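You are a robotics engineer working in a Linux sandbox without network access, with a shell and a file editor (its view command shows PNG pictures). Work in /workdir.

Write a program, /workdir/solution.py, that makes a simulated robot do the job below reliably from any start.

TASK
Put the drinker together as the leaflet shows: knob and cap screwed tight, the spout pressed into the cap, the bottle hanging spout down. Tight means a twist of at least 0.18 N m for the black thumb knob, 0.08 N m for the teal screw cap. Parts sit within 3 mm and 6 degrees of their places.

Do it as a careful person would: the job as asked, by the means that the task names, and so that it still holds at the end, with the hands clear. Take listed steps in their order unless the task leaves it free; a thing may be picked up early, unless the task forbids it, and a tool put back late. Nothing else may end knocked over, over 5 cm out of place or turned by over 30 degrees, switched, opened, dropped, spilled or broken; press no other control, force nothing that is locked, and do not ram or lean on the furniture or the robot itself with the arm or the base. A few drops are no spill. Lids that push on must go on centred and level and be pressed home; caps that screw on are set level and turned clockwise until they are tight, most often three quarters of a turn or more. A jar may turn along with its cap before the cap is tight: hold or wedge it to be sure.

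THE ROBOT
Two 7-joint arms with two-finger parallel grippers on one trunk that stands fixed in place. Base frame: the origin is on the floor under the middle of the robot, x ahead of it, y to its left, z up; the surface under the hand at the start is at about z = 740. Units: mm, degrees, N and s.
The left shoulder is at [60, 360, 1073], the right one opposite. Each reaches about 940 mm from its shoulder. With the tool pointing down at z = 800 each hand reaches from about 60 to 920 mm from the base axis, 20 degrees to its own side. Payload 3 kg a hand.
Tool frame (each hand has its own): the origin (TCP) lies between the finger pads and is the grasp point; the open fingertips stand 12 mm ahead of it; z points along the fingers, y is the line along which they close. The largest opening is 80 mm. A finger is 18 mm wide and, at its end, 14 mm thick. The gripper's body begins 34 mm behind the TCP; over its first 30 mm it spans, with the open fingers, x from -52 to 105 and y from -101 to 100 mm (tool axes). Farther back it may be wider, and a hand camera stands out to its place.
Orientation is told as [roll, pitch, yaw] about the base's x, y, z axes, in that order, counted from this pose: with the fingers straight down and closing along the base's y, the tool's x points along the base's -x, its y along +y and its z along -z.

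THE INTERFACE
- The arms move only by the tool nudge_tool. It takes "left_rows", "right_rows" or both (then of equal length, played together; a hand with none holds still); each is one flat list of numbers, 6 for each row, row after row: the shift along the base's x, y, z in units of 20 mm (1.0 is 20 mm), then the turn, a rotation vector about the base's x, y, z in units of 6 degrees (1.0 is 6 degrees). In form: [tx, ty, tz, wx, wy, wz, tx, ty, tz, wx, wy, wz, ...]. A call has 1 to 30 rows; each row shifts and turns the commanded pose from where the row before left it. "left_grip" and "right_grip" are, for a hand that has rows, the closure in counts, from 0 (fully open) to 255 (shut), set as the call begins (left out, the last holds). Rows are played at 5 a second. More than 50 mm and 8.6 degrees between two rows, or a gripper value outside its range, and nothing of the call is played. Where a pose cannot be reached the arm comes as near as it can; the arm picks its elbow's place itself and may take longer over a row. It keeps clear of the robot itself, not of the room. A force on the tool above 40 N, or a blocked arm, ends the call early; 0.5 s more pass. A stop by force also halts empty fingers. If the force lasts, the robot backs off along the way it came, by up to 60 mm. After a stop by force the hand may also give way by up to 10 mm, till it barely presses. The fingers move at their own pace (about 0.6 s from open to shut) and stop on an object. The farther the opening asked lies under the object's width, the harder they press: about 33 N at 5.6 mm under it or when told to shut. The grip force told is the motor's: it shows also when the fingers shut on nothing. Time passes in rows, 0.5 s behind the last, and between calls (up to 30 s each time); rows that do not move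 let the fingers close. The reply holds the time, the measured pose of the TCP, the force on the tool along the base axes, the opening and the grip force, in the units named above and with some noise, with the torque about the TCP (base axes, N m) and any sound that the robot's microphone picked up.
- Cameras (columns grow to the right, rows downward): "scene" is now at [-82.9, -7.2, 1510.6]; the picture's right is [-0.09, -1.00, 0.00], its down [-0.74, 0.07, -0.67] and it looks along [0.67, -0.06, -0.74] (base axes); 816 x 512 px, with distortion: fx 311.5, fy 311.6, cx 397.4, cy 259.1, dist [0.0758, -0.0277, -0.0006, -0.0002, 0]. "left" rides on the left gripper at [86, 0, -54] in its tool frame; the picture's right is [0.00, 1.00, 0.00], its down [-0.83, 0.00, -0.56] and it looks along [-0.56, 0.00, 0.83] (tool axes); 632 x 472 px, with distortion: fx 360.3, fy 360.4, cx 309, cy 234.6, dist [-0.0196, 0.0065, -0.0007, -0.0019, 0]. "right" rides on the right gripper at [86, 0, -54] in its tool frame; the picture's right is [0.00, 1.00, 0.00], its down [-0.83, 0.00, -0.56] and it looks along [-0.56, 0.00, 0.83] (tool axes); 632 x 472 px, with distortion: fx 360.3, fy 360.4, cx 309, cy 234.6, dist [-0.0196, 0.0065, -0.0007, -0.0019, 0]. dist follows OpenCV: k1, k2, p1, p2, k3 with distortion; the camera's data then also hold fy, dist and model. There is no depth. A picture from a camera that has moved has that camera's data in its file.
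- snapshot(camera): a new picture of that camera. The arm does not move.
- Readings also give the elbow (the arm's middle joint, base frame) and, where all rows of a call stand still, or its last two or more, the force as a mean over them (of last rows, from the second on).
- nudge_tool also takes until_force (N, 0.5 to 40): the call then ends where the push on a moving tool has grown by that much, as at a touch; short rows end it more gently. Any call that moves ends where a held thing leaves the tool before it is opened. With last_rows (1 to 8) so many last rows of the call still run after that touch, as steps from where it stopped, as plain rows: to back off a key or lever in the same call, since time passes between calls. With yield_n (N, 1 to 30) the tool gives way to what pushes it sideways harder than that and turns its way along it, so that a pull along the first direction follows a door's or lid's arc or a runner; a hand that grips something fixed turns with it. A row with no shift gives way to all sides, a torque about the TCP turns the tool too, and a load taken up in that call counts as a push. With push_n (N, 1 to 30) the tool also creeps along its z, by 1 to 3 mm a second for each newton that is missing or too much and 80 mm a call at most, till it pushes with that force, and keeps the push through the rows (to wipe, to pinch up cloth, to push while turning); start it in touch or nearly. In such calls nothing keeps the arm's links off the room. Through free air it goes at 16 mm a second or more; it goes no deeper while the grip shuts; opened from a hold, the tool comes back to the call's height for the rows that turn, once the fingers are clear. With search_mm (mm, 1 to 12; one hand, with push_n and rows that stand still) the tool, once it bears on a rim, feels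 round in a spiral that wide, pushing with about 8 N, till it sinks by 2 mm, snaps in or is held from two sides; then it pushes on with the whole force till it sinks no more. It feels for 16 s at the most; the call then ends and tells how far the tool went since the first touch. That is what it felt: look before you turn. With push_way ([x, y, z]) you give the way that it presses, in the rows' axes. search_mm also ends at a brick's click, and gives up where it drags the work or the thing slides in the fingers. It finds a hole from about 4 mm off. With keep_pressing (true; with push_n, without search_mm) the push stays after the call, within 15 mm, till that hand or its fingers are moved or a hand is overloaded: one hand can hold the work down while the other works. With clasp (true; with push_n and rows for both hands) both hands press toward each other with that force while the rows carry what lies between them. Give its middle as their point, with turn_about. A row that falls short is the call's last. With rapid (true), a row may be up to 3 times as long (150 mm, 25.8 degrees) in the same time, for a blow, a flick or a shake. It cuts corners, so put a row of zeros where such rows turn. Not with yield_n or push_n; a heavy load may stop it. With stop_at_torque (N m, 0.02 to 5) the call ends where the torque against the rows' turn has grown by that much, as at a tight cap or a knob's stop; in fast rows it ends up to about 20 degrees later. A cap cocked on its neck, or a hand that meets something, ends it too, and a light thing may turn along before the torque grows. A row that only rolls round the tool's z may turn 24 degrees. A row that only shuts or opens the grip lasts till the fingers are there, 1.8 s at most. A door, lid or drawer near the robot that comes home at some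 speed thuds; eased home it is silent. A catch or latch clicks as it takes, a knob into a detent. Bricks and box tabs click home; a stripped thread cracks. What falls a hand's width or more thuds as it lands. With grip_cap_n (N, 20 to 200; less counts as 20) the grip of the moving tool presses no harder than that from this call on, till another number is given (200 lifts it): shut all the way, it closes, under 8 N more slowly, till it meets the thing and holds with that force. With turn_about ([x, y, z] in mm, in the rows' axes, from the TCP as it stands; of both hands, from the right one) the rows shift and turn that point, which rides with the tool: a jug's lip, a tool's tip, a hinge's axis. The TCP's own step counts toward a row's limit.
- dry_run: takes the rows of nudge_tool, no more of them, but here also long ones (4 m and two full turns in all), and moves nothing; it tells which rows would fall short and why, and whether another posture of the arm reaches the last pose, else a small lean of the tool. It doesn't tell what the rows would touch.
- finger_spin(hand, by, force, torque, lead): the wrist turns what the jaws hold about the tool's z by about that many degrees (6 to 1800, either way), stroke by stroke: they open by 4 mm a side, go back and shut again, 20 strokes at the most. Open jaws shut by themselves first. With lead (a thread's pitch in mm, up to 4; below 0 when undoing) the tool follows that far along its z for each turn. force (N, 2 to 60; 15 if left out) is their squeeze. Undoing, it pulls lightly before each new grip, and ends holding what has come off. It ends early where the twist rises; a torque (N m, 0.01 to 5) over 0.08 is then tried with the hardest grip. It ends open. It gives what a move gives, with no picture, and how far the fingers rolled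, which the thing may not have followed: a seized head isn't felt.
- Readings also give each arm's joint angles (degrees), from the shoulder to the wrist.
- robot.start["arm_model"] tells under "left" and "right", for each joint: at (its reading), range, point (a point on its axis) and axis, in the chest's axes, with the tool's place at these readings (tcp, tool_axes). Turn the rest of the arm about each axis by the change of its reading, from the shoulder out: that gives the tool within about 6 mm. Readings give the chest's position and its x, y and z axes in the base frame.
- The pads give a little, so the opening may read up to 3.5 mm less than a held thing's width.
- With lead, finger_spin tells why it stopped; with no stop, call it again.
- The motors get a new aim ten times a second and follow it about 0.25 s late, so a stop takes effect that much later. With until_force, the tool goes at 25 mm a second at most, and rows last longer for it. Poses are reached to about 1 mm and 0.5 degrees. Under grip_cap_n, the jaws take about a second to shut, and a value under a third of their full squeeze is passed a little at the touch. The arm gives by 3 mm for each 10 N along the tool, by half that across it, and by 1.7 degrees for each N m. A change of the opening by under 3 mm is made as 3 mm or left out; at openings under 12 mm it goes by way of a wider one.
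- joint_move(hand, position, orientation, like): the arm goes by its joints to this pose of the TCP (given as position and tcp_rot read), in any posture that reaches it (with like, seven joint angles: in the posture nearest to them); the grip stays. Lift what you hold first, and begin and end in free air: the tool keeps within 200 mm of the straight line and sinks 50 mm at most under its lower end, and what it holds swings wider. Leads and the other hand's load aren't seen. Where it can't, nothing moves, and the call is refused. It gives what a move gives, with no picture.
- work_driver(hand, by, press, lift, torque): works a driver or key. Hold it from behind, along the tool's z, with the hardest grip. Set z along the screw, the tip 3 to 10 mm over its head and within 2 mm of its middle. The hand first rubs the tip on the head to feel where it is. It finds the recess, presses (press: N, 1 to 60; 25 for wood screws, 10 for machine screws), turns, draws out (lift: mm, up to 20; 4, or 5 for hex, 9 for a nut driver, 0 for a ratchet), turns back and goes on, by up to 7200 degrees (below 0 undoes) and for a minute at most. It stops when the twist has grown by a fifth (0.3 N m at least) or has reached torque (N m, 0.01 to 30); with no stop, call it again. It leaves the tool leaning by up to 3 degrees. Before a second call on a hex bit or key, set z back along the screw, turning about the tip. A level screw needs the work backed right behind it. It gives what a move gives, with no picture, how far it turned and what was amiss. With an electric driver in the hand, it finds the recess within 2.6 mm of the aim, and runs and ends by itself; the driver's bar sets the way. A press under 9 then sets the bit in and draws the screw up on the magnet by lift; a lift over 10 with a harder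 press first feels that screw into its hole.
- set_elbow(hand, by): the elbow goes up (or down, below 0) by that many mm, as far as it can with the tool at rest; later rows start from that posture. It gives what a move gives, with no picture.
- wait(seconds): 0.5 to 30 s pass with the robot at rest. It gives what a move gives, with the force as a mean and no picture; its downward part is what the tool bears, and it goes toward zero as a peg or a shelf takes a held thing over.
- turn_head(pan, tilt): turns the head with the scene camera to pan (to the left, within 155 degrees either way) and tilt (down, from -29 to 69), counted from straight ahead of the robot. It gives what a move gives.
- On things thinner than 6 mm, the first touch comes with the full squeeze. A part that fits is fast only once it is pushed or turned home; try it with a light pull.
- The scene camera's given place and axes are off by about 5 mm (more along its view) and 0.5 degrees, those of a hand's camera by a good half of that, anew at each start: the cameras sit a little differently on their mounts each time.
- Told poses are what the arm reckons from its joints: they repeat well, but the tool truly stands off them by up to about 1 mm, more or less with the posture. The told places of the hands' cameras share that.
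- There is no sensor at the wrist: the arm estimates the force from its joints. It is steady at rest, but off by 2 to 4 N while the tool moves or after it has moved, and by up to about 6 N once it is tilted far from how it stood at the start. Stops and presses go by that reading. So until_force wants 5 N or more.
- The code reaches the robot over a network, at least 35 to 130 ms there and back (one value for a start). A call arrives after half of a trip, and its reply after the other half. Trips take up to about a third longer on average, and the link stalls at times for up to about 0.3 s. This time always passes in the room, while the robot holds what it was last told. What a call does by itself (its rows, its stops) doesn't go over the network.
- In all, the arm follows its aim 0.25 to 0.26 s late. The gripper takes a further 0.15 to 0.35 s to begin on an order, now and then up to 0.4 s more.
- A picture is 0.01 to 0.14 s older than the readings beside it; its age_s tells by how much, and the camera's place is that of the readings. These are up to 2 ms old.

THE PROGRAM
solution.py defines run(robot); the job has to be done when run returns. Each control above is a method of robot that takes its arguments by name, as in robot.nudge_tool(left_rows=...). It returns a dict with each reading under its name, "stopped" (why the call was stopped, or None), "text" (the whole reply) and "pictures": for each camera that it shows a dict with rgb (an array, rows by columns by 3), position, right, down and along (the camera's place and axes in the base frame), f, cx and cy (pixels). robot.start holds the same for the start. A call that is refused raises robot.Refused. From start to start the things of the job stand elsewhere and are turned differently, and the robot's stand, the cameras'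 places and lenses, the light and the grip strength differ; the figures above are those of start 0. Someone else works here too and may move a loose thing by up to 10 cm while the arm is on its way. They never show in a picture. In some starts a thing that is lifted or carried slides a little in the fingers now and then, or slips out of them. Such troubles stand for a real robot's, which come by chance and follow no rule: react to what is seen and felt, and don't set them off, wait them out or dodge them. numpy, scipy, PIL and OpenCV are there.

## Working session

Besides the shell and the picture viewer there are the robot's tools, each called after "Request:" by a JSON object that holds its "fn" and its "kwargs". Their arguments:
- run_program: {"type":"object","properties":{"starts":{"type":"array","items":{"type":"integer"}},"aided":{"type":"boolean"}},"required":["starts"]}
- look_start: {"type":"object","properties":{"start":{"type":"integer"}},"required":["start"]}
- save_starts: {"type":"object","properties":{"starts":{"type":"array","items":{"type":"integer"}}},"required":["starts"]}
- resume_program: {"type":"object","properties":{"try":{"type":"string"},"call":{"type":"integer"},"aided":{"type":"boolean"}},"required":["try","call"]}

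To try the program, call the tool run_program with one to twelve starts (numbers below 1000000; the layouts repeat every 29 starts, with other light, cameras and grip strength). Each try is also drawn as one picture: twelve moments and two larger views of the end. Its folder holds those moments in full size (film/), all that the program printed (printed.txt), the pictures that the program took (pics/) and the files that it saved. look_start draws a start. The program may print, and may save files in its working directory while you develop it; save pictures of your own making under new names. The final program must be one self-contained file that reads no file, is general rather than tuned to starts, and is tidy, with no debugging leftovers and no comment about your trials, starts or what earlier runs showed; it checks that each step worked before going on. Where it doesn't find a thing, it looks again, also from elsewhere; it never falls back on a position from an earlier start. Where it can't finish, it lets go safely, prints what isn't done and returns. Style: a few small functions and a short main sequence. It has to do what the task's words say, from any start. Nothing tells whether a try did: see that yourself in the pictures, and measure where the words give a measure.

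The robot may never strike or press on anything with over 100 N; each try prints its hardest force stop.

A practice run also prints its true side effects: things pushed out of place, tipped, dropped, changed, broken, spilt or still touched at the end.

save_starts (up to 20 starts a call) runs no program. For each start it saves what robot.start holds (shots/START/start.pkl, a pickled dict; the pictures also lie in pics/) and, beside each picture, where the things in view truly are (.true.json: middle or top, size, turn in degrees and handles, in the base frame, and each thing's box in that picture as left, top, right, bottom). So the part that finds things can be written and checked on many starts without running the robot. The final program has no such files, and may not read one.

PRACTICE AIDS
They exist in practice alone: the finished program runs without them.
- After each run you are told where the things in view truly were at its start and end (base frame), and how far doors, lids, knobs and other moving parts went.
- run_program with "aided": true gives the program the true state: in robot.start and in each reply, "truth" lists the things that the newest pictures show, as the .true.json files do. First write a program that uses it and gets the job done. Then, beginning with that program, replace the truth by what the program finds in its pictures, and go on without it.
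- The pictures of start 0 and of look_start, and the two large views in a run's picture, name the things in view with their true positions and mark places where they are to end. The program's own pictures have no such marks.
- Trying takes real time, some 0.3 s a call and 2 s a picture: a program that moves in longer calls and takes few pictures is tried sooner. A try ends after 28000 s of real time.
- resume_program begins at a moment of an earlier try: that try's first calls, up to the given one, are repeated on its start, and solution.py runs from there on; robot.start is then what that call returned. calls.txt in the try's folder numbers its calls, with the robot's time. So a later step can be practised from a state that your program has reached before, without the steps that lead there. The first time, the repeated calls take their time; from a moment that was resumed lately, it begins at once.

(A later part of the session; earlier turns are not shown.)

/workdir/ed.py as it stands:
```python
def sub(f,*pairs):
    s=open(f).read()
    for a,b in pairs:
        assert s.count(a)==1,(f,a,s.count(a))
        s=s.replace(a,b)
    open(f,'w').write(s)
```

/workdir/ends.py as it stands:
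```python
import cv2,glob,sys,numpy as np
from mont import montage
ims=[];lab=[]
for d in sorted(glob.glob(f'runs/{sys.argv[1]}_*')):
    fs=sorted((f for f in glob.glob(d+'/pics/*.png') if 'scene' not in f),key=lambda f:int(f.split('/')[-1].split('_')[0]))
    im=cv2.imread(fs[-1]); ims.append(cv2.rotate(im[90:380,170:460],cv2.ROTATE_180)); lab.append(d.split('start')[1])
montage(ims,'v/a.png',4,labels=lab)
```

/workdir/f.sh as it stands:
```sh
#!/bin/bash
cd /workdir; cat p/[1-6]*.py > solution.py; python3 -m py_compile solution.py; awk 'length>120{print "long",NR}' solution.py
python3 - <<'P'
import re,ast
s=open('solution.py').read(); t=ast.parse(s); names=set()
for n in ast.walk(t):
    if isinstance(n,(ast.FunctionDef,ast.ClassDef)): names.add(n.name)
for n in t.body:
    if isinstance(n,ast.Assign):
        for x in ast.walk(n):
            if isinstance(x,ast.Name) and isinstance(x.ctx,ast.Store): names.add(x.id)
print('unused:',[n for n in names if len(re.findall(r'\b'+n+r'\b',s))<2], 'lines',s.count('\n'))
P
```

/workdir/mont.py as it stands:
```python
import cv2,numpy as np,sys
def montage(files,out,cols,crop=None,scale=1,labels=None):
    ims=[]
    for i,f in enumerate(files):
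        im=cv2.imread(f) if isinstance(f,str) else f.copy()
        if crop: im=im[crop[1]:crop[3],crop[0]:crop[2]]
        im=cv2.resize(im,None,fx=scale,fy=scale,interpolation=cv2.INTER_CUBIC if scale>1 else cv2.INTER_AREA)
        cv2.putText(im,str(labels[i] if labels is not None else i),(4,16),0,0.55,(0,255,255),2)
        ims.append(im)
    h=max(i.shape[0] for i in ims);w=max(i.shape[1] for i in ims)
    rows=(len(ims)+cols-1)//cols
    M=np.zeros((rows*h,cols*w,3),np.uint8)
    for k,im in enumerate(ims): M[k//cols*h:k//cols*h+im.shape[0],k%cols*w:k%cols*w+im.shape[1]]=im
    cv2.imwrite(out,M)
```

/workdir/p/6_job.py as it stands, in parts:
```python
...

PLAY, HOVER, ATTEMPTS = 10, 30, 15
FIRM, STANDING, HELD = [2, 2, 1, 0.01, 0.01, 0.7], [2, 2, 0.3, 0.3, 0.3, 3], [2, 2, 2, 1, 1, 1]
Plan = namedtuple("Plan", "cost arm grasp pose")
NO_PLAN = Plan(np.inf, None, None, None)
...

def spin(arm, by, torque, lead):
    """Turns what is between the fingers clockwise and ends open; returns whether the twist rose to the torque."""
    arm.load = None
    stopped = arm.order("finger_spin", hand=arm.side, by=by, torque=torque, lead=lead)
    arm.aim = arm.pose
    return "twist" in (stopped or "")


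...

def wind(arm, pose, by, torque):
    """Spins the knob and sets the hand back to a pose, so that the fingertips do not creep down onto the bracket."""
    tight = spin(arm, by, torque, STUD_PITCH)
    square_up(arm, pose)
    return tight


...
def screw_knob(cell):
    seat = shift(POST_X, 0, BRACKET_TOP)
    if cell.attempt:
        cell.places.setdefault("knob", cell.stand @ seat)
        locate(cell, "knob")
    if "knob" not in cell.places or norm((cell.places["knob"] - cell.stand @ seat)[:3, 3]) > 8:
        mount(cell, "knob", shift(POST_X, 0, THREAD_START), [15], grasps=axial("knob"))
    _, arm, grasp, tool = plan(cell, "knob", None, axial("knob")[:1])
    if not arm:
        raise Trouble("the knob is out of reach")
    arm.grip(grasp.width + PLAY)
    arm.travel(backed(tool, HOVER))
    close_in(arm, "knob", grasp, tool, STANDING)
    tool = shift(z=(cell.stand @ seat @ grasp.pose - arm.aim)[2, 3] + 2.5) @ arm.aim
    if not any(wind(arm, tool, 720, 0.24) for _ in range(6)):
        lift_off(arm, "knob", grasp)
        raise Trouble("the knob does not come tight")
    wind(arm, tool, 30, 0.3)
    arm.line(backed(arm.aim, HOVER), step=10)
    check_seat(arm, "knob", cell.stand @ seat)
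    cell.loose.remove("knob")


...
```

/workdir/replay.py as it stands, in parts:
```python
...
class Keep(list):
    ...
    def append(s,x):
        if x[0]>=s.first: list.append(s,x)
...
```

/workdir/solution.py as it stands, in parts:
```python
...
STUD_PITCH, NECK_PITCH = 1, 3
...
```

```bash
cd /workdir; python3 - <<'E'
from ed import sub
sub('p/6_job.py',
 ('def spin(arm, by, torque, lead):','def spin(arm, by, torque, lead, force=LIGHT_GRIP):'),
 ('by=by, torque=torque, lead=lead)','by=by, force=force, torque=torque, lead=lead)'),
 ('def wind(arm, pose, by, torque):','def wind(arm, pose, by, torque, force=LIGHT_GRIP):'),
 ('tight = spin(arm, by, torque, STUD_PITCH)','tight = spin(arm, by, torque, STUD_PITCH, force)'),
 ('wind(arm, tool, 30, 0.3)','wind(arm, tool, 45, 0.35, FULL_GRIP)'),
 ('PLAY, HOVER, ATTEMPTS = 10, 30, 15\n','PLAY, HOVER, ATTEMPTS = 10, 30, 15\nLIGHT_GRIP, FULL_GRIP = 15, 60\n'))
E
./f.sh; cp solution.py final_v8.py; diff final_v7.py final_v8.py
```

```text
unused: ['run'] lines 1626
1143a1144
> LIGHT_GRIP, FULL_GRIP = 15, 60
1381c1382
< def spin(arm, by, torque, lead):
---
> def spin(arm, by, torque, lead, force=LIGHT_GRIP):
1384c1385
<     stopped = arm.order("finger_spin", hand=arm.side, by=by, torque=torque, lead=lead)
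---
>     stopped = arm.order("finger_spin", hand=arm.side, by=by, force=force, torque=torque, lead=lead)
1428c1429
< def wind(arm, pose, by, torque):
---
> def wind(arm, pose, by, torque, force=LIGHT_GRIP):
1430c1431
<     tight = spin(arm, by, torque, STUD_PITCH)
---
>     tight = spin(arm, by, torque, STUD_PITCH, force)
1460c1461
<     wind(arm, tool, 30, 0.3)
---
>     wind(arm, tool, 45, 0.35, FULL_GRIP)
```

Request:
{"fn": "run_program", "kwargs": {"starts": [986,987,989,990,992,993,995,996,998,1000,1003,1006], "aided": false}}

```text
start 986: the program ran to its end; ended at 1046 s after 490 calls; force stops 0; side effects: none; picture: runs/063_start986/film.png
truly, at the start (base frame, mm): steel drip dish middle [686.0, 183.0, 764.0], turned -135.0 degrees; square wooden sleeve middle [541.0, 263.0, 785.0], turned 131.0 degrees; ring bracket middle [526.0, 190.0, 773.0], turned 78.0 degrees; drinker bottle middle [448.0, -219.0, 807.0], turned 101.0 degrees; black thumb knob middle [688.0, -54.0, 765.0], turned 35.0 degrees; teal screw cap middle [631.0, -295.0, 769.0], turned 88.0 degrees; steel spout middle [590.0, -360.0, 765.0], turned -142.0 degrees; drinker stand middle [573.0, -40.0, 814.0], turned -90.0 degrees; drinker kit board middle [573.0, -40.0, 759.0], turned -90.0 degrees
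truly, at the end (base frame, mm): steel drip dish middle [556.0, -40.0, 778.0], turned 91.0 degrees; square wooden sleeve middle [611.0, -40.0, 799.0], turned 91.0 degrees; ring bracket middle [578.0, -40.0, 843.0], turned -90.0 degrees; drinker bottle middle [558.0, -41.0, 889.0], turned 77.0 degrees; black thumb knob middle [611.0, -40.0, 867.0], turned 9.0 degrees; steel spout middle [558.0, -41.0, 815.0], turned 79.0 degrees
Trouble: the bracket has swung in the fingers
Trouble: the bottle slipped out of the fingers
The drinker is put together.

start 987: the program ran to its end; ended at 920 s after 401 calls; force stops 0; side effects: none; picture: runs/063_start987/film.png
truly, at the start (base frame, mm): steel drip dish middle [434.0, 132.0, 764.0], turned 58.0 degrees; square wooden sleeve middle [404.0, -116.0, 785.0], turned -90.0 degrees; ring bracket middle [592.0, 300.0, 766.0], turned -96.0 degrees; drinker bottle middle [461.0, -187.0, 807.0], turned -41.0 degrees; black thumb knob middle [619.0, -47.0, 765.0], turned -31.0 degrees; teal screw cap middle [388.0, 47.0, 769.0], turned 22.0 degrees; steel spout middle [657.0, -209.0, 765.0], turned 23.0 degrees; drinker stand middle [523.0, -40.0, 814.0], turned -90.0 degrees; drinker kit board middle [523.0, -40.0, 759.0], turned -90.0 degrees; drinker leaflet middle [832.0, -20.0, 873.0], turned -96.0 degrees
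truly, at the end (base frame, mm): steel drip dish middle [507.0, -40.0, 778.0], turned -63.0 degrees; square wooden sleeve middle [561.0, -41.0, 799.0], turned 179.0 degrees; ring bracket middle [528.0, -40.0, 843.0], turned -91.0 degrees; drinker bottle middle [508.0, -40.0, 889.0], turned 27.0 degrees; black thumb knob middle [561.0, -41.0, 867.0], turned -46.0 degrees; steel spout middle [508.0, -40.0, 815.0], turned 101.0 degrees
The drinker is put together.

start 989: the program ran to its end; ended at 852 s after 370 calls; force stops 0; side effects: none; picture: runs/063_start989/film.png
truly, at the start (base frame, mm): steel drip dish middle [539.0, 148.0, 764.0], turned -56.0 degrees; square wooden sleeve middle [716.0, 201.0, 785.0], turned 78.0 degrees; ring bracket middle [647.0, 248.0, 766.0], turned -171.0 degrees; drinker bottle middle [628.0, -274.0, 807.0], turned -95.0 degrees; black thumb knob middle [537.0, 214.0, 765.0], turned 21.0 degrees; teal screw cap middle [639.0, -88.0, 769.0], turned 65.0 degrees; steel spout middle [427.0, -85.0, 765.0], turned 138.0 degrees; drinker stand middle [573.0, 10.0, 814.0], turned -90.0 degrees; drinker leaflet middle [871.0, -5.0, 873.0], turned -83.0 degrees; drinker kit board middle [573.0, 10.0, 759.0], turned -90.0 degrees
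truly, at the end (base frame, mm): steel drip dish middle [557.0, 10.0, 778.0], turned -176.0 degrees; square wooden sleeve middle [611.0, 10.0, 799.0], turned 1.0 degrees; ring bracket middle [578.0, 10.0, 843.0], turned -90.0 degrees; drinker bottle middle [557.0, 10.0, 889.0], turned -2.0 degrees; black thumb knob middle [611.0, 10.0, 867.0], turned -38.0 degrees; steel spout middle [557.0, 10.0, 815.0], turned 154.0 degrees
The drinker is put together.

start 990: the program ran to its end; ended at 907 s after 399 calls; force stops 0; side effects: none; picture: runs/063_start990/film.png
truly, at the start (base frame, mm): steel drip dish middle [436.0, -135.0, 764.0], turned 174.0 degrees; square wooden sleeve middle [692.0, -24.0, 785.0], turned 116.0 degrees; ring bracket middle [528.0, 216.0, 773.0], turned -107.0 degrees; drinker bottle middle [553.0, 121.0, 807.0], turned -25.0 degrees; black thumb knob middle [690.0, 102.0, 765.0], turned 34.0 degrees; teal screw cap middle [504.0, -256.0, 769.0], turned 175.0 degrees; steel spout middle [548.0, -124.0, 765.0], turned 127.0 degrees; drinker stand middle [573.0, -40.0, 814.0], turned -90.0 degrees; drinker kit board middle [573.0, -40.0, 759.0], turned -90.0 degrees; drinker leaflet middle [871.0, -30.0, 873.0], turned -91.0 degrees
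truly, at the end (base frame, mm): steel drip dish middle [558.0, -40.0, 778.0], turned -66.0 degrees; square wooden sleeve middle [611.0, -41.0, 799.0], turned 179.0 degrees; ring bracket middle [578.0, -40.0, 843.0], turned -91.0 degrees; drinker bottle middle [558.0, -40.0, 889.0], turned -32.0 degrees; black thumb knob middle [611.0, -40.0, 867.0], turned 6.0 degrees; steel spout middle [558.0, -40.0, 815.0], turned 104.0 degrees
The drinker is put together.

start 992: the program ran to its end; ended at 932 s after 409 calls; force stops 0; side effects: none; picture: runs/063_start992/film.png
truly, at the start (base frame, mm): steel drip dish middle [464.0, 64.0, 764.0], turned 28.0 degrees; square wooden sleeve middle [354.0, 24.0, 785.0], turned 140.0 degrees; ring bracket middle [632.0, 216.0, 760.0], turned 100.0 degrees; drinker bottle middle [404.0, -403.0, 807.0], turned -97.0 degrees; black thumb knob middle [431.0, 132.0, 765.0], turned -131.0 degrees; teal screw cap middle [355.0, -254.0, 769.0], turned 161.0 degrees; steel spout middle [594.0, -93.0, 765.0], turned 71.0 degrees; drinker leaflet middle [755.0, -58.0, 873.0], turned -86.0 degrees; drinker stand middle [473.0, -90.0, 814.0], turned -90.0 degrees; drinker kit board middle [473.0, -90.0, 759.0], turned -90.0 degrees
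truly, at the end (base frame, mm): steel drip dish middle [457.0, -90.0, 778.0], turned -62.0 degrees; square wooden sleeve middle [511.0, -91.0, 799.0], turned 89.0 degrees; ring bracket middle [478.0, -90.0, 843.0], turned -91.0 degrees; drinker bottle middle [458.0, -90.0, 889.0], turned -10.0 degrees; black thumb knob middle [511.0, -90.0, 867.0], turned 169.0 degrees; steel spout middle [458.0, -90.0, 815.0], turned 92.0 degrees
The drinker is put together.

start 993: the program ran to its end; ended at 1004 s after 461 calls; force stops 0; side effects: none; picture: runs/063_start993/film.png
truly, at the start (base frame, mm): steel drip dish middle [583.0, 239.0, 764.0], turned 153.0 degrees; square wooden sleeve middle [523.0, -150.0, 785.0], turned -149.0 degrees; ring bracket middle [424.0, 246.0, 766.0], turned -112.0 degrees; drinker bottle middle [378.0, 33.0, 807.0], turned -113.0 degrees; black thumb knob middle [516.0, 311.0, 765.0], turned -142.0 degrees; teal screw cap middle [521.0, 94.0, 769.0], turned -70.0 degrees; steel spout middle [589.0, -287.0, 765.0], turned 10.0 degrees; drinker stand middle [523.0, 10.0, 814.0], turned -90.0 degrees; drinker kit board middle [523.0, 10.0, 759.0], turned -90.0 degrees; drinker leaflet middle [813.0, -2.0, 873.0], turned -89.0 degrees
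truly, at the end (base frame, mm): steel drip dish middle [507.0, 10.0, 778.0], turned 31.0 degrees; ring bracket middle [528.0, 10.0, 843.0], turned -90.0 degrees; drinker bottle middle [508.0, 10.0, 889.0], turned 75.0 degrees; black thumb knob middle [561.0, 10.0, 867.0], turned 145.0 degrees; steel spout middle [508.0, 10.0, 815.0], turned -36.0 degrees
Trouble: the spout slipped out of the fingers
The drinker is put together.

start 995: the program ran to its end; ended at 949 s after 435 calls; force stops 0; side effects: none; picture: runs/063_start995/film.png
truly, at the start (base frame, mm): steel drip dish middle [515.0, 0.0, 764.0], turned -112.0 degrees; square wooden sleeve middle [577.0, 156.0, 785.0], turned -7.0 degrees; ring bracket middle [625.0, 416.0, 766.0], turned 135.0 degrees; drinker bottle middle [686.0, -127.0, 807.0], turned -46.0 degrees; black thumb knob middle [730.0, 319.0, 765.0], turned -107.0 degrees; teal screw cap middle [539.0, -163.0, 769.0], turned -36.0 degrees; steel spout middle [760.0, -35.0, 765.0], turned -164.0 degrees; drinker stand middle [623.0, 60.0, 814.0], turned -90.0 degrees; drinker kit board middle [623.0, 60.0, 759.0], turned -90.0 degrees
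truly, at the end (base frame, mm): steel drip dish middle [607.0, 60.0, 778.0], turned 172.0 degrees; square wooden sleeve middle [661.0, 59.0, 799.0], turned 179.0 degrees; ring bracket middle [628.0, 60.0, 843.0], turned -91.0 degrees; drinker bottle middle [608.0, 60.0, 889.0], turned 16.0 degrees; black thumb knob middle [661.0, 59.0, 867.0], turned -151.0 degrees
Trouble: the cap is no longer where it was
The drinker is put together.

start 996: the program ran to its end; ended at 1182 s after 574 calls; force stops 0; side effects: none; picture: runs/063_start996/film.png
truly, at the start (base frame, mm): steel drip dish middle [497.0, 190.0, 764.0], turned 45.0 degrees; square wooden sleeve middle [735.0, 271.0, 752.0], turned 88.0 degrees; ring bracket middle [383.0, 187.0, 766.0], turned 176.0 degrees; drinker bottle middle [540.0, -165.0, 807.0], turned -61.0 degrees; black thumb knob middle [656.0, 87.0, 765.0], turned -88.0 degrees; teal screw cap middle [623.0, -264.0, 769.0], turned -27.0 degrees; steel spout middle [662.0, 36.0, 765.0], turned 170.0 degrees; drinker stand middle [523.0, 10.0, 814.0], turned -90.0 degrees; drinker kit board middle [523.0, 10.0, 759.0], turned -90.0 degrees
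truly, at the end (base frame, mm): steel drip dish middle [508.0, 10.0, 778.0], turned -124.0 degrees; square wooden sleeve middle [561.0, 9.0, 799.0], turned 179.0 degrees; ring bracket middle [528.0, 10.0, 843.0], turned -91.0 degrees; drinker bottle middle [508.0, 11.0, 889.0], turned -151.0 degrees; black thumb knob middle [561.0, 9.0, 867.0], turned -133.0 degrees; teal screw cap middle [508.0, 11.0, 840.0], turned 178.0 degrees; steel spout middle [508.0, 11.0, 815.0], turned -117.0 degrees
Trouble: the dish slipped out of the fingers
Trouble: the dish does not sit well
Trouble: the sleeve is no longer where it was
Trouble: the other hand cannot take the sleeve
The drinker is put together.

start 998: the program ran to its end; ended at 817 s after 364 calls; force stops 0; side effects: none; picture: runs/063_start998/film.png
truly, at the start (base frame, mm): steel drip dish middle [549.0, 194.0, 764.0], turned 139.0 degrees; square wooden sleeve middle [530.0, 32.0, 785.0], turned 9.0 degrees; ring bracket middle [592.0, 318.0, 766.0], turned -104.0 degrees; drinker bottle middle [593.0, 119.0, 807.0], turned 105.0 degrees; black thumb knob middle [744.0, 278.0, 765.0], turned 126.0 degrees; teal screw cap middle [675.0, -255.0, 769.0], turned 58.0 degrees; steel spout middle [760.0, -105.0, 765.0], turned -18.0 degrees; drinker stand middle [623.0, 10.0, 814.0], turned -90.0 degrees; drinker kit board middle [623.0, 10.0, 759.0], turned -90.0 degrees
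truly, at the end (base frame, mm): steel drip dish middle [607.0, 11.0, 778.0], turned 34.0 degrees; square wooden sleeve middle [661.0, 9.0, 799.0], turned -1.0 degrees; ring bracket middle [628.0, 10.0, 843.0], turned -91.0 degrees; drinker bottle middle [607.0, 10.0, 889.0], turned 148.0 degrees; black thumb knob middle [661.0, 10.0, 867.0], turned 82.0 degrees; steel spout middle [607.0, 10.0, 815.0], turned 175.0 degrees
The drinker is put together.

start 1000: the program ran to its end; ended at 888 s after 398 calls; force stops 0; side effects: none; picture: runs/063_start1000/film.png
truly, at the start (base frame, mm): steel drip dish middle [534.0, 261.0, 764.0], turned 4.0 degrees; square wooden sleeve middle [582.0, 351.0, 785.0], turned -73.0 degrees; ring bracket middle [535.0, 147.0, 766.0], turned -170.0 degrees; drinker bottle middle [677.0, -199.0, 807.0], turned 165.0 degrees; black thumb knob middle [669.0, 329.0, 765.0], turned -121.0 degrees; teal screw cap middle [701.0, 121.0, 769.0], turned 59.0 degrees; steel spout middle [767.0, -80.0, 765.0], turned -86.0 degrees; drinker stand middle [623.0, 10.0, 814.0], turned -90.0 degrees; drinker kit board middle [623.0, 10.0, 759.0], turned -90.0 degrees; drinker leaflet middle [914.0, 110.0, 873.0], turned -87.0 degrees
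truly, at the end (base frame, mm): steel drip dish middle [607.0, 11.0, 778.0], turned -147.0 degrees; square wooden sleeve middle [661.0, 9.0, 799.0], turned 179.0 degrees; ring bracket middle [628.0, 10.0, 843.0], turned -91.0 degrees; drinker bottle middle [607.0, 10.0, 889.0], turned 171.0 degrees; black thumb knob middle [661.0, 9.0, 867.0], turned 164.0 degrees; steel spout middle [607.0, 10.0, 815.0], turned 157.0 degrees
The drinker is put together.

start 1003: the program ran to its end; ended at 1071 s after 514 calls; force stops 0; side effects: none; picture: runs/063_start1003/film.png
truly, at the start (base frame, mm): steel drip dish middle [794.0, -52.0, 764.0], turned -39.0 degrees; square wooden sleeve middle [610.0, 320.0, 785.0], turned 160.0 degrees; ring bracket middle [697.0, 359.0, 766.0], turned -151.0 degrees; drinker bottle middle [538.0, 90.0, 807.0], turned 147.0 degrees; black thumb knob middle [812.0, 31.0, 765.0], turned -99.0 degrees; teal screw cap middle [760.0, -284.0, 769.0], turned 143.0 degrees; steel spout middle [696.0, -167.0, 765.0], turned -47.0 degrees; drinker stand middle [673.0, 10.0, 814.0], turned -90.0 degrees; drinker kit board middle [673.0, 10.0, 759.0], turned -90.0 degrees
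truly, at the end (base frame, mm): steel drip dish middle [658.0, 10.0, 778.0], turned 95.0 degrees; square wooden sleeve middle [711.0, 9.0, 799.0], turned -91.0 degrees; ring bracket middle [678.0, 10.0, 843.0], turned -91.0 degrees; drinker bottle middle [657.0, 11.0, 889.0], turned -151.0 degrees; black thumb knob middle [711.0, 9.0, 867.0], turned -163.0 degrees; steel spout middle [657.0, 11.0, 815.0], turned 173.0 degrees
Trouble: the bracket slipped out of the fingers
The drinker is put together.

start 1006: the program ran to its end; ended at 958 s after 436 calls; force stops 0; side effects: none; picture: runs/063_start1006/film.png
truly, at the start (base frame, mm): steel drip dish middle [516.0, 236.0, 764.0], turned 99.0 degrees; square wooden sleeve middle [501.0, 93.0, 785.0], turned 42.0 degrees; ring bracket middle [657.0, 386.0, 769.0], turned -68.0 degrees; drinker bottle middle [681.0, -204.0, 807.0], turned 65.0 degrees; black thumb knob middle [541.0, 402.0, 765.0], turned -128.0 degrees; teal screw cap middle [578.0, -205.0, 769.0], turned -139.0 degrees; steel spout middle [568.0, 9.0, 765.0], turned -59.0 degrees; drinker stand middle [623.0, 110.0, 814.0], turned -90.0 degrees; drinker kit board middle [623.0, 110.0, 759.0], turned -90.0 degrees
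truly, at the end (base frame, mm): steel drip dish middle [606.0, 111.0, 778.0], turned -22.0 degrees; square wooden sleeve middle [661.0, 109.0, 799.0], turned -1.0 degrees; ring bracket middle [628.0, 110.0, 843.0], turned -91.0 degrees; drinker bottle middle [607.0, 111.0, 889.0], turned 101.0 degrees; black thumb knob middle [661.0, 110.0, 867.0], turned 158.0 degrees; teal screw cap middle [607.0, 111.0, 840.0], turned -41.0 degrees; steel spout middle [607.0, 111.0, 815.0], turned -79.0 degrees
The drinker is put together.
```

```bash
cd /workdir; python3 ends.py 063; python3 t62.py 063; python3 - <<'E'
import cv2
from mont import montage
ims=[];lab=[]
for n in (993,995,996,986):
    im=cv2.imread(f'runs/063_start{n}/film.png')[600:1000]
    import glob
    f=sorted(glob.glob(f'runs/063_start{n}/film/*.png'))[-1]
    im=cv2.imread(f); print(im.shape)
    ims.append(im); lab.append(str(n))
montage(ims,'v/b.png',2,labels=lab)
E
cmp solution.py final_v8.py && cmp solution.py runs/063_start986/solution.py && echo same
```

```text
063_start1000 0.50 0.73 bracket yaw -0.1 ring [-15.6  -0.3 102.4] bottle off [ 0.4 -0.6 -1.3] tilt 0.3
063_start1003 0.56 0.76 bracket yaw -0.1 ring [-15.8   0.3 102.1] bottle off [-0.4  0.3 -1.6] tilt 0.0
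063_start1006 0.55 0.53 bracket yaw -0.4 ring [-16.3   0.  101. ] bottle off [ 0.3  0.  -1.6] tilt 0.8
063_start986 0.50 0.60 bracket yaw -0.9 ring [-15.6  -0.2 101.6] bottle off [ 1.4 -1.2 -1.9] tilt 0.6
063_start987 0.46 0.65 bracket yaw -0.4 ring [-15.6   0.2 101.9] bottle off [ 1.3 -0.4 -3. ] tilt 0.6
063_start989 0.49 0.72 bracket yaw -0.2 ring [-15.8   0.3 102.3] bottle off [ 0.2  0.3 -1.3] tilt 0.1
063_start990 0.50 0.58 bracket yaw -0.3 ring [-16.4   0.  101.9] bottle off [ 0.7 -0.6 -0.4] tilt 0.4
063_start992 0.53 0.70 bracket yaw -0.3 ring [-15.7   0.6 102.6] bottle off [ 0.6  0.4 -1.1] tilt 0.4
063_start993 0.54 0.60 bracket yaw -0.9 ring [-15.9   0.4 101.8] bottle off [ 1.4 -0.2 -1.2] tilt 0.6
063_start995 0.56 0.75 bracket yaw -0.1 ring [-16.1   0.3 102.2] bottle off [ 1.1 -0.1  0.6] tilt 0.3
063_start996 0.54 0.76 bracket yaw 0.2 ring [-16.   -0.3 102.2] bottle off [ 1.3  0.4 -0.3] tilt 0.1
063_start998 0.49 0.68 bracket yaw -0.3 ring [-15.6  -0.3 102.2] bottle off [ 0.2 -0.6 -1. ] tilt 0.3
(400, 640, 3)
(400, 640, 3)
(400, 640, 3)
(400, 640, 3)
same
```

View /workdir/v/a.png

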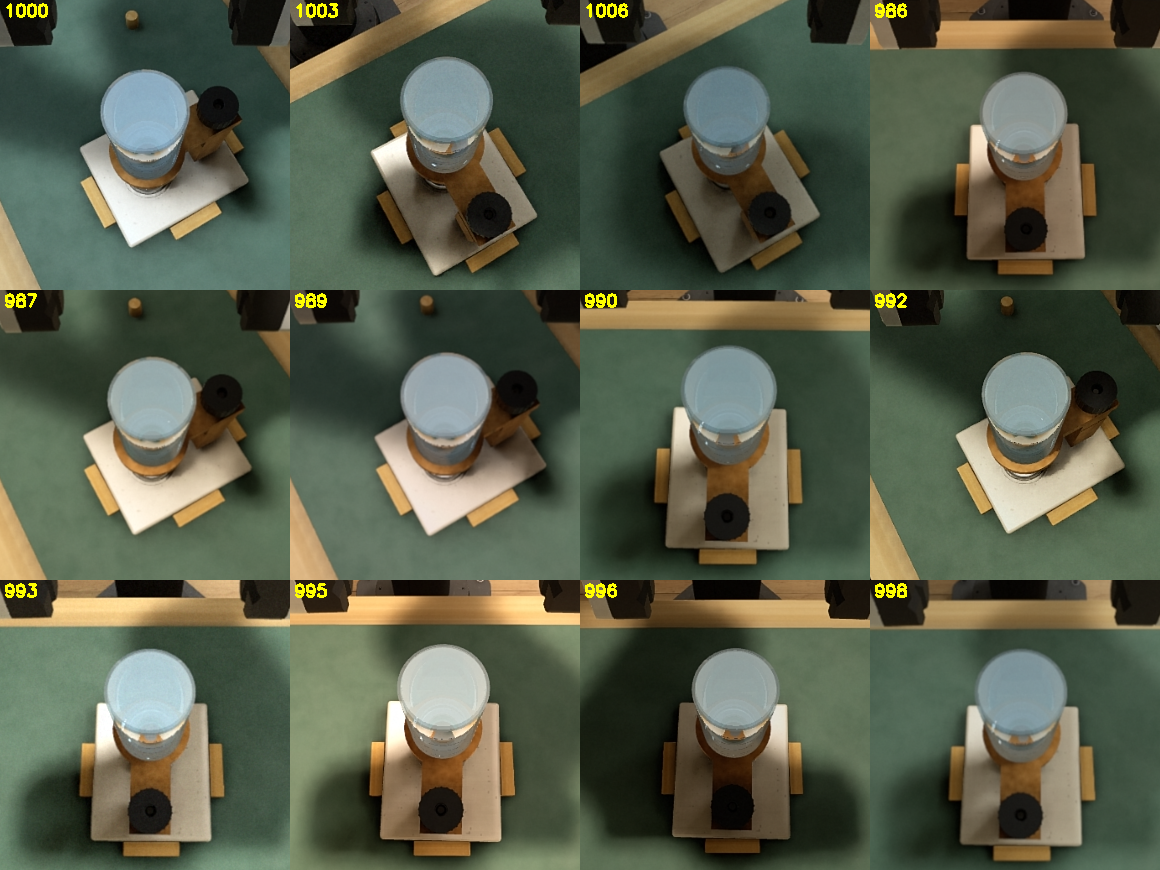

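View /workdir/v/b.png

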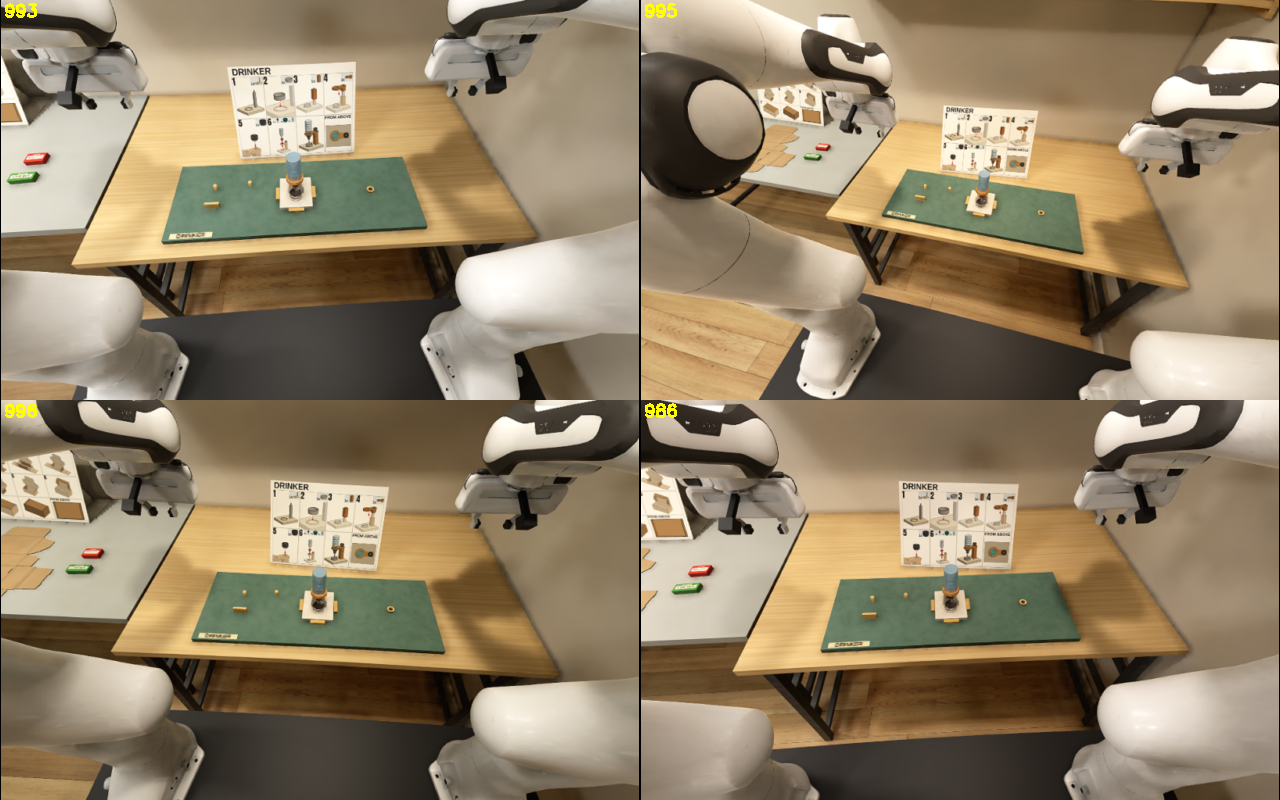

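```bash
cd /workdir; python3 - <<'E'
import cv2,glob,numpy as np
from mont import montage
num=lambda f:int(f.split('/')[-1].split('_')[0])
fs=sorted((f for f in glob.glob('runs/063_start995/pics/*.png') if 'scene' not in f),key=num)[-12:]
montage([cv2.resize((255*(cv2.imread(f)/255)**.7).astype(np.uint8),None,fx=.6,fy=.6) for f in fs],'v/a.png',4,labels=[f.split('/')[-1] for f in fs])
E
```

```text
(no output)
```

View /workdir/v/a.png

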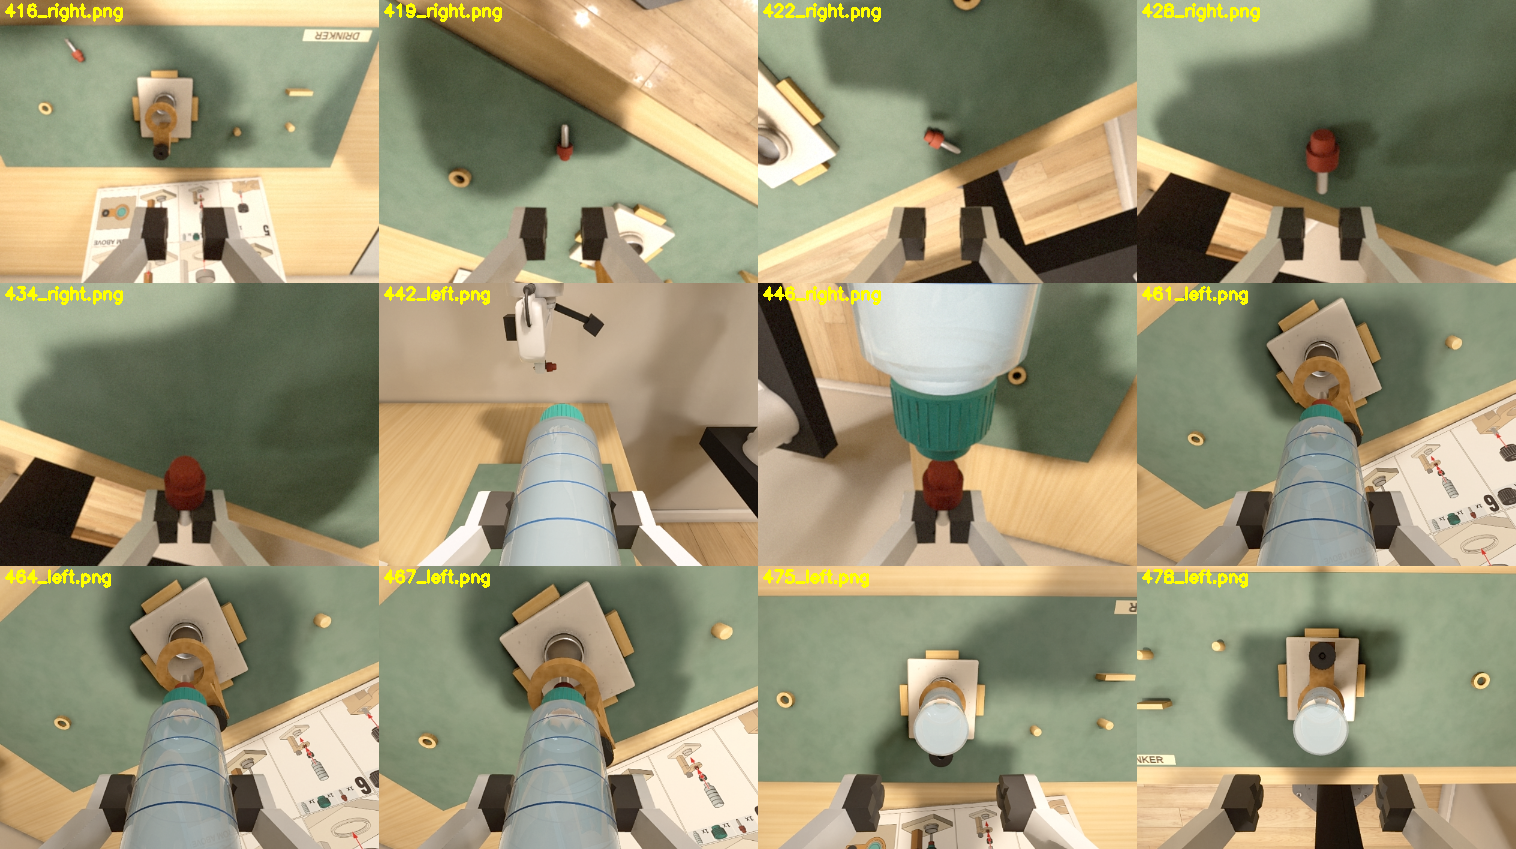

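Request:
{"fn": "run_program", "kwargs": {"starts": [1007,1009,1010,1012,1013], "aided": false}}

```text
start 1007: the program ran to its end; ended at 931 s after 418 calls; force stops 0; side effects: none; picture: runs/064_start1007/film.png
truly, at the start (base frame, mm): steel drip dish middle [726.0, 96.0, 764.0], turned 94.0 degrees; square wooden sleeve middle [644.0, 191.0, 785.0], turned 71.0 degrees; ring bracket middle [562.0, 237.0, 773.0], turned -174.0 degrees; drinker bottle middle [702.0, -198.0, 807.0], turned -94.0 degrees; black thumb knob middle [817.0, 272.0, 748.0], turned 109.0 degrees; teal screw cap middle [508.0, -196.0, 769.0], turned 120.0 degrees; steel spout middle [621.0, -201.0, 765.0], turned 73.0 degrees; drinker stand middle [623.0, 10.0, 814.0], turned -90.0 degrees; drinker kit board middle [623.0, 10.0, 759.0], turned -90.0 degrees; drinker leaflet middle [910.0, -41.0, 873.0], turned -93.0 degrees
truly, at the end (base frame, mm): steel drip dish middle [606.0, 10.0, 778.0], turned -56.0 degrees; square wooden sleeve middle [661.0, 9.0, 799.0], turned 0.0 degrees; ring bracket middle [628.0, 10.0, 843.0], turned -90.0 degrees; drinker bottle middle [607.0, 10.0, 889.0], turned 5.0 degrees; black thumb knob middle [661.0, 9.0, 867.0], turned 134.0 degrees
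The drinker is put together.

start 1009: the program ran to its end; ended at 988 s after 455 calls; force stops 0; side effects: none; picture: runs/064_start1009/film.png
truly, at the start (base frame, mm): steel drip dish middle [397.0, 2.0, 764.0], turned 62.0 degrees; square wooden sleeve middle [666.0, 203.0, 785.0], turned 123.0 degrees; ring bracket middle [553.0, 359.0, 766.0], turned 75.0 degrees; drinker bottle middle [385.0, 90.0, 807.0], turned -47.0 degrees; black thumb knob middle [667.0, -121.0, 765.0], turned -111.0 degrees; teal screw cap middle [481.0, -180.0, 769.0], turned -134.0 degrees; steel spout middle [431.0, -258.0, 765.0], turned 119.0 degrees; drinker stand middle [523.0, 10.0, 814.0], turned -90.0 degrees; drinker kit board middle [523.0, 10.0, 759.0], turned -90.0 degrees; drinker leaflet middle [820.0, -14.0, 873.0], turned -83.0 degrees
truly, at the end (base frame, mm): steel drip dish middle [507.0, 10.0, 778.0], turned 136.0 degrees; ring bracket middle [528.0, 10.0, 843.0], turned -91.0 degrees; drinker bottle middle [508.0, 10.0, 889.0], turned 50.0 degrees; black thumb knob middle [561.0, 9.0, 867.0], turned -124.0 degrees; steel spout middle [508.0, 10.0, 815.0], turned 122.0 degrees
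Trouble: the bracket slipped out of the fingers
Trouble: the spout slipped out of the fingers
The drinker is put together.

start 1010: the program ran to its end; ended at 1027 s after 464 calls; force stops 0; side effects: none; picture: runs/064_start1010/film.png
truly, at the start (base frame, mm): steel drip dish middle [463.0, -63.0, 764.0], turned 46.0 degrees; square wooden sleeve middle [466.0, 20.0, 785.0], turned 20.0 degrees; ring bracket middle [586.0, 82.0, 771.0], turned 158.0 degrees; drinker bottle middle [455.0, -197.0, 807.0], turned -68.0 degrees; black thumb knob middle [455.0, 180.0, 765.0], turned -74.0 degrees; teal screw cap middle [461.0, 111.0, 769.0], turned -80.0 degrees; steel spout middle [603.0, -379.0, 765.0], turned -95.0 degrees; drinker stand middle [573.0, -40.0, 814.0], turned -90.0 degrees; drinker kit board middle [573.0, -40.0, 759.0], turned -90.0 degrees; drinker leaflet middle [884.0, -72.0, 873.0], turned -91.0 degrees
truly, at the end (base frame, mm): steel drip dish middle [557.0, -40.0, 778.0], turned 136.0 degrees; square wooden sleeve middle [611.0, -40.0, 799.0], turned 0.0 degrees; ring bracket middle [579.0, -40.0, 843.0], turned -90.0 degrees; drinker bottle middle [558.0, -40.0, 889.0], turned -11.0 degrees; black thumb knob middle [611.0, -40.0, 867.0], turned -129.0 degrees; steel spout middle [558.0, -40.0, 815.0], turned 96.0 degrees
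Trouble: the knob is no longer where it was
Trouble: the spout does not go into its place
Trouble: the spout slipped out of the fingers
The drinker is put together.

start 1012: the program ran to its end; ended at 856 s after 382 calls; force stops 0; side effects: none; picture: runs/064_start1012/film.png
truly, at the start (base frame, mm): steel drip dish middle [583.0, 61.0, 764.0], turned 6.0 degrees; square wooden sleeve middle [554.0, 132.0, 785.0], turned 60.0 degrees; ring bracket middle [603.0, 303.0, 766.0], turned -179.0 degrees; drinker bottle middle [674.0, -208.0, 807.0], turned 132.0 degrees; black thumb knob middle [516.0, 52.0, 765.0], turned -92.0 degrees; teal screw cap middle [444.0, -181.0, 769.0], turned 62.0 degrees; steel spout middle [488.0, -123.0, 765.0], turned 67.0 degrees; drinker stand middle [573.0, -40.0, 814.0], turned -90.0 degrees; drinker kit board middle [573.0, -40.0, 759.0], turned -90.0 degrees; drinker leaflet middle [879.0, 12.0, 873.0], turned -84.0 degrees
truly, at the end (base frame, mm): steel drip dish middle [557.0, -40.0, 778.0], turned -25.0 degrees; square wooden sleeve middle [611.0, -41.0, 799.0], turned -1.0 degrees; ring bracket middle [578.0, -40.0, 843.0], turned -91.0 degrees; drinker bottle middle [558.0, -40.0, 889.0], turned 145.0 degrees; black thumb knob middle [611.0, -40.0, 867.0], turned -165.0 degrees; steel spout middle [558.0, -40.0, 815.0], turned 79.0 degrees
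The drinker is put together.

start 1013: the program ran to its end; ended at 843 s after 368 calls; force stops 0; side effects: none; picture: runs/064_start1013/film.png
truly, at the start (base frame, mm): steel drip dish middle [682.0, 0.0, 764.0], turned 162.0 degrees; square wooden sleeve middle [629.0, 380.0, 785.0], turned 87.0 degrees; ring bracket middle [544.0, 198.0, 766.0], turned 54.0 degrees; drinker bottle middle [609.0, -272.0, 807.0], turned 45.0 degrees; black thumb knob middle [546.0, -34.0, 765.0], turned -113.0 degrees; teal screw cap middle [634.0, -109.0, 769.0], turned 135.0 degrees; steel spout middle [507.0, -188.0, 765.0], turned -164.0 degrees; drinker stand middle [573.0, 60.0, 814.0], turned -90.0 degrees; drinker kit board middle [573.0, 60.0, 759.0], turned -90.0 degrees; drinker leaflet middle [889.0, 39.0, 873.0], turned -97.0 degrees
truly, at the end (base frame, mm): steel drip dish middle [557.0, 60.0, 778.0], turned -64.0 degrees; square wooden sleeve middle [611.0, 60.0, 799.0], turned 90.0 degrees; ring bracket middle [578.0, 60.0, 843.0], turned -90.0 degrees; drinker bottle middle [558.0, 60.0, 889.0], turned -99.0 degrees; black thumb knob middle [611.0, 60.0, 867.0], turned 142.0 degrees
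The drinker is put together.
```

```bash
cd /workdir; python3 t62.py 064; python3 - <<'E'
import cv2,glob,numpy as np
from mont import montage
num=lambda f:int(f.split('/')[-1].split('_')[0])
ims=[];lab=[]
for n in (1007,1009,1010,1012,1013):
    fs=sorted((f for f in glob.glob(f'runs/064_start{n}/pics/*.png') if 'scene' not in f),key=num)
    for f in (fs[-5],fs[-3],fs[-1]):
        ims.append((255*(cv2.imread(f)[70:300,160:460]/255)**.7).astype(np.uint8) if f!=fs[-1] else cv2.imread(f)[120:350,160:460]); lab.append(f"{n} {num(f)}")
    ims.append(cv2.resize(cv2.imread(sorted(glob.glob(f'runs/064_start{n}/film/*.png'))[-1])[60:330,150:502],(300,230))); lab.append(f"{n} end")
montage(ims,'v/a.png',4,labels=lab)
E
cmp solution.py final_v8.py && cmp solution.py runs/064_start1007/solution.py && echo same; grep -nE "open\(|pickle|truth|print\(|start [0-9]|trial" solution.py; head -22 solution.py
```

```text
064_start1007 0.51 0.67 bracket yaw -0.3 ring [-15.9   0.3 102.7] bottle off [-0.2 -0.4 -0.8] tilt 0.1
064_start1009 0.51 0.61 bracket yaw -0.9 ring [-15.9   0.2 102. ] bottle off [ 1.2 -0.9 -0.2] tilt 0.2
064_start1010 0.56 0.70 bracket yaw -0.7 ring [-16.    0.1 102. ] bottle off [ 1.1 -0.6 -1.3] tilt 0.1
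064_start1012 0.49 0.57 bracket yaw -1.0 ring [-15.7  -0.1 101.5] bottle off [ 1.  -1.1 -1.5] tilt 0.7
064_start1013 0.50 0.73 bracket yaw -0.2 ring [-15.9   0.2 101.9] bottle off [ 1.   0.2 -2.1] tilt 0.1
same
1610:            print(f"Trouble: {trouble}")
1626:    print("Not done: " + ", ".join(todo) if todo else "The drinker is put together.")
"""Puts the drinker together: dish, sleeve, bracket, knob, cap, spout, and the bottle hung spout down.

The parts are found by their colours and measured by fitting their edges in the hand cameras' pictures.
Grasps are chosen against a model of everything on the table. Units: mm, degrees, N and N m.
"""
from collections import namedtuple
from functools import cached_property, lru_cache, partial

import cv2
import numpy as np
from scipy.spatial.transform import Rotation


class Trouble(Exception):
    """A step did not work as planned."""


class Refusal(Trouble):
    """The robot would not do what it was told."""


# ---------------------------------------------------------------- poses (4 x 4)
```

View /workdir/v/a.png

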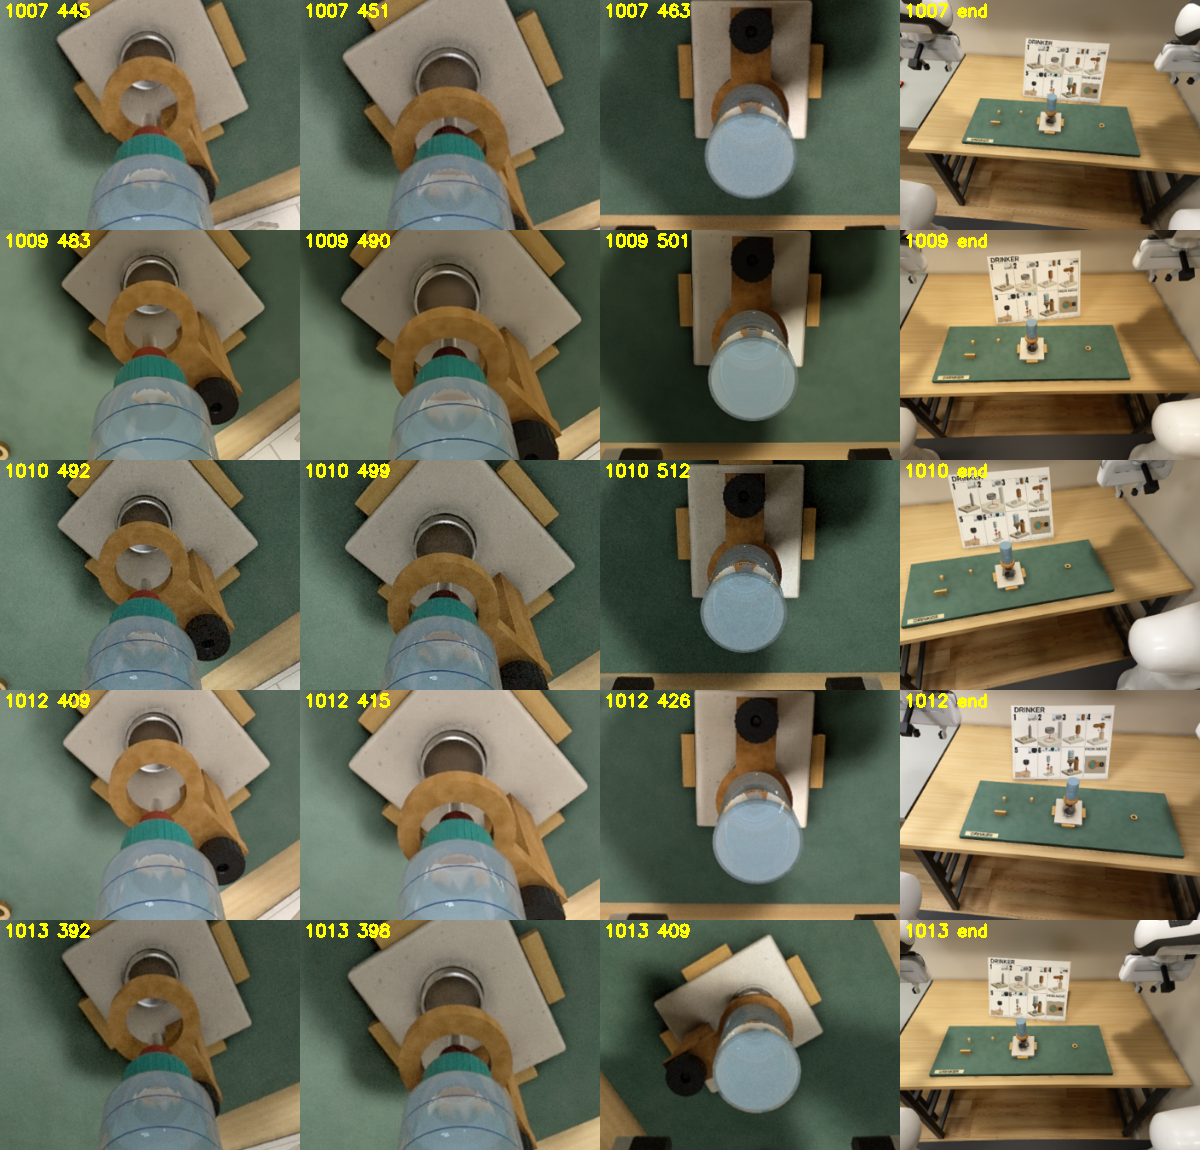

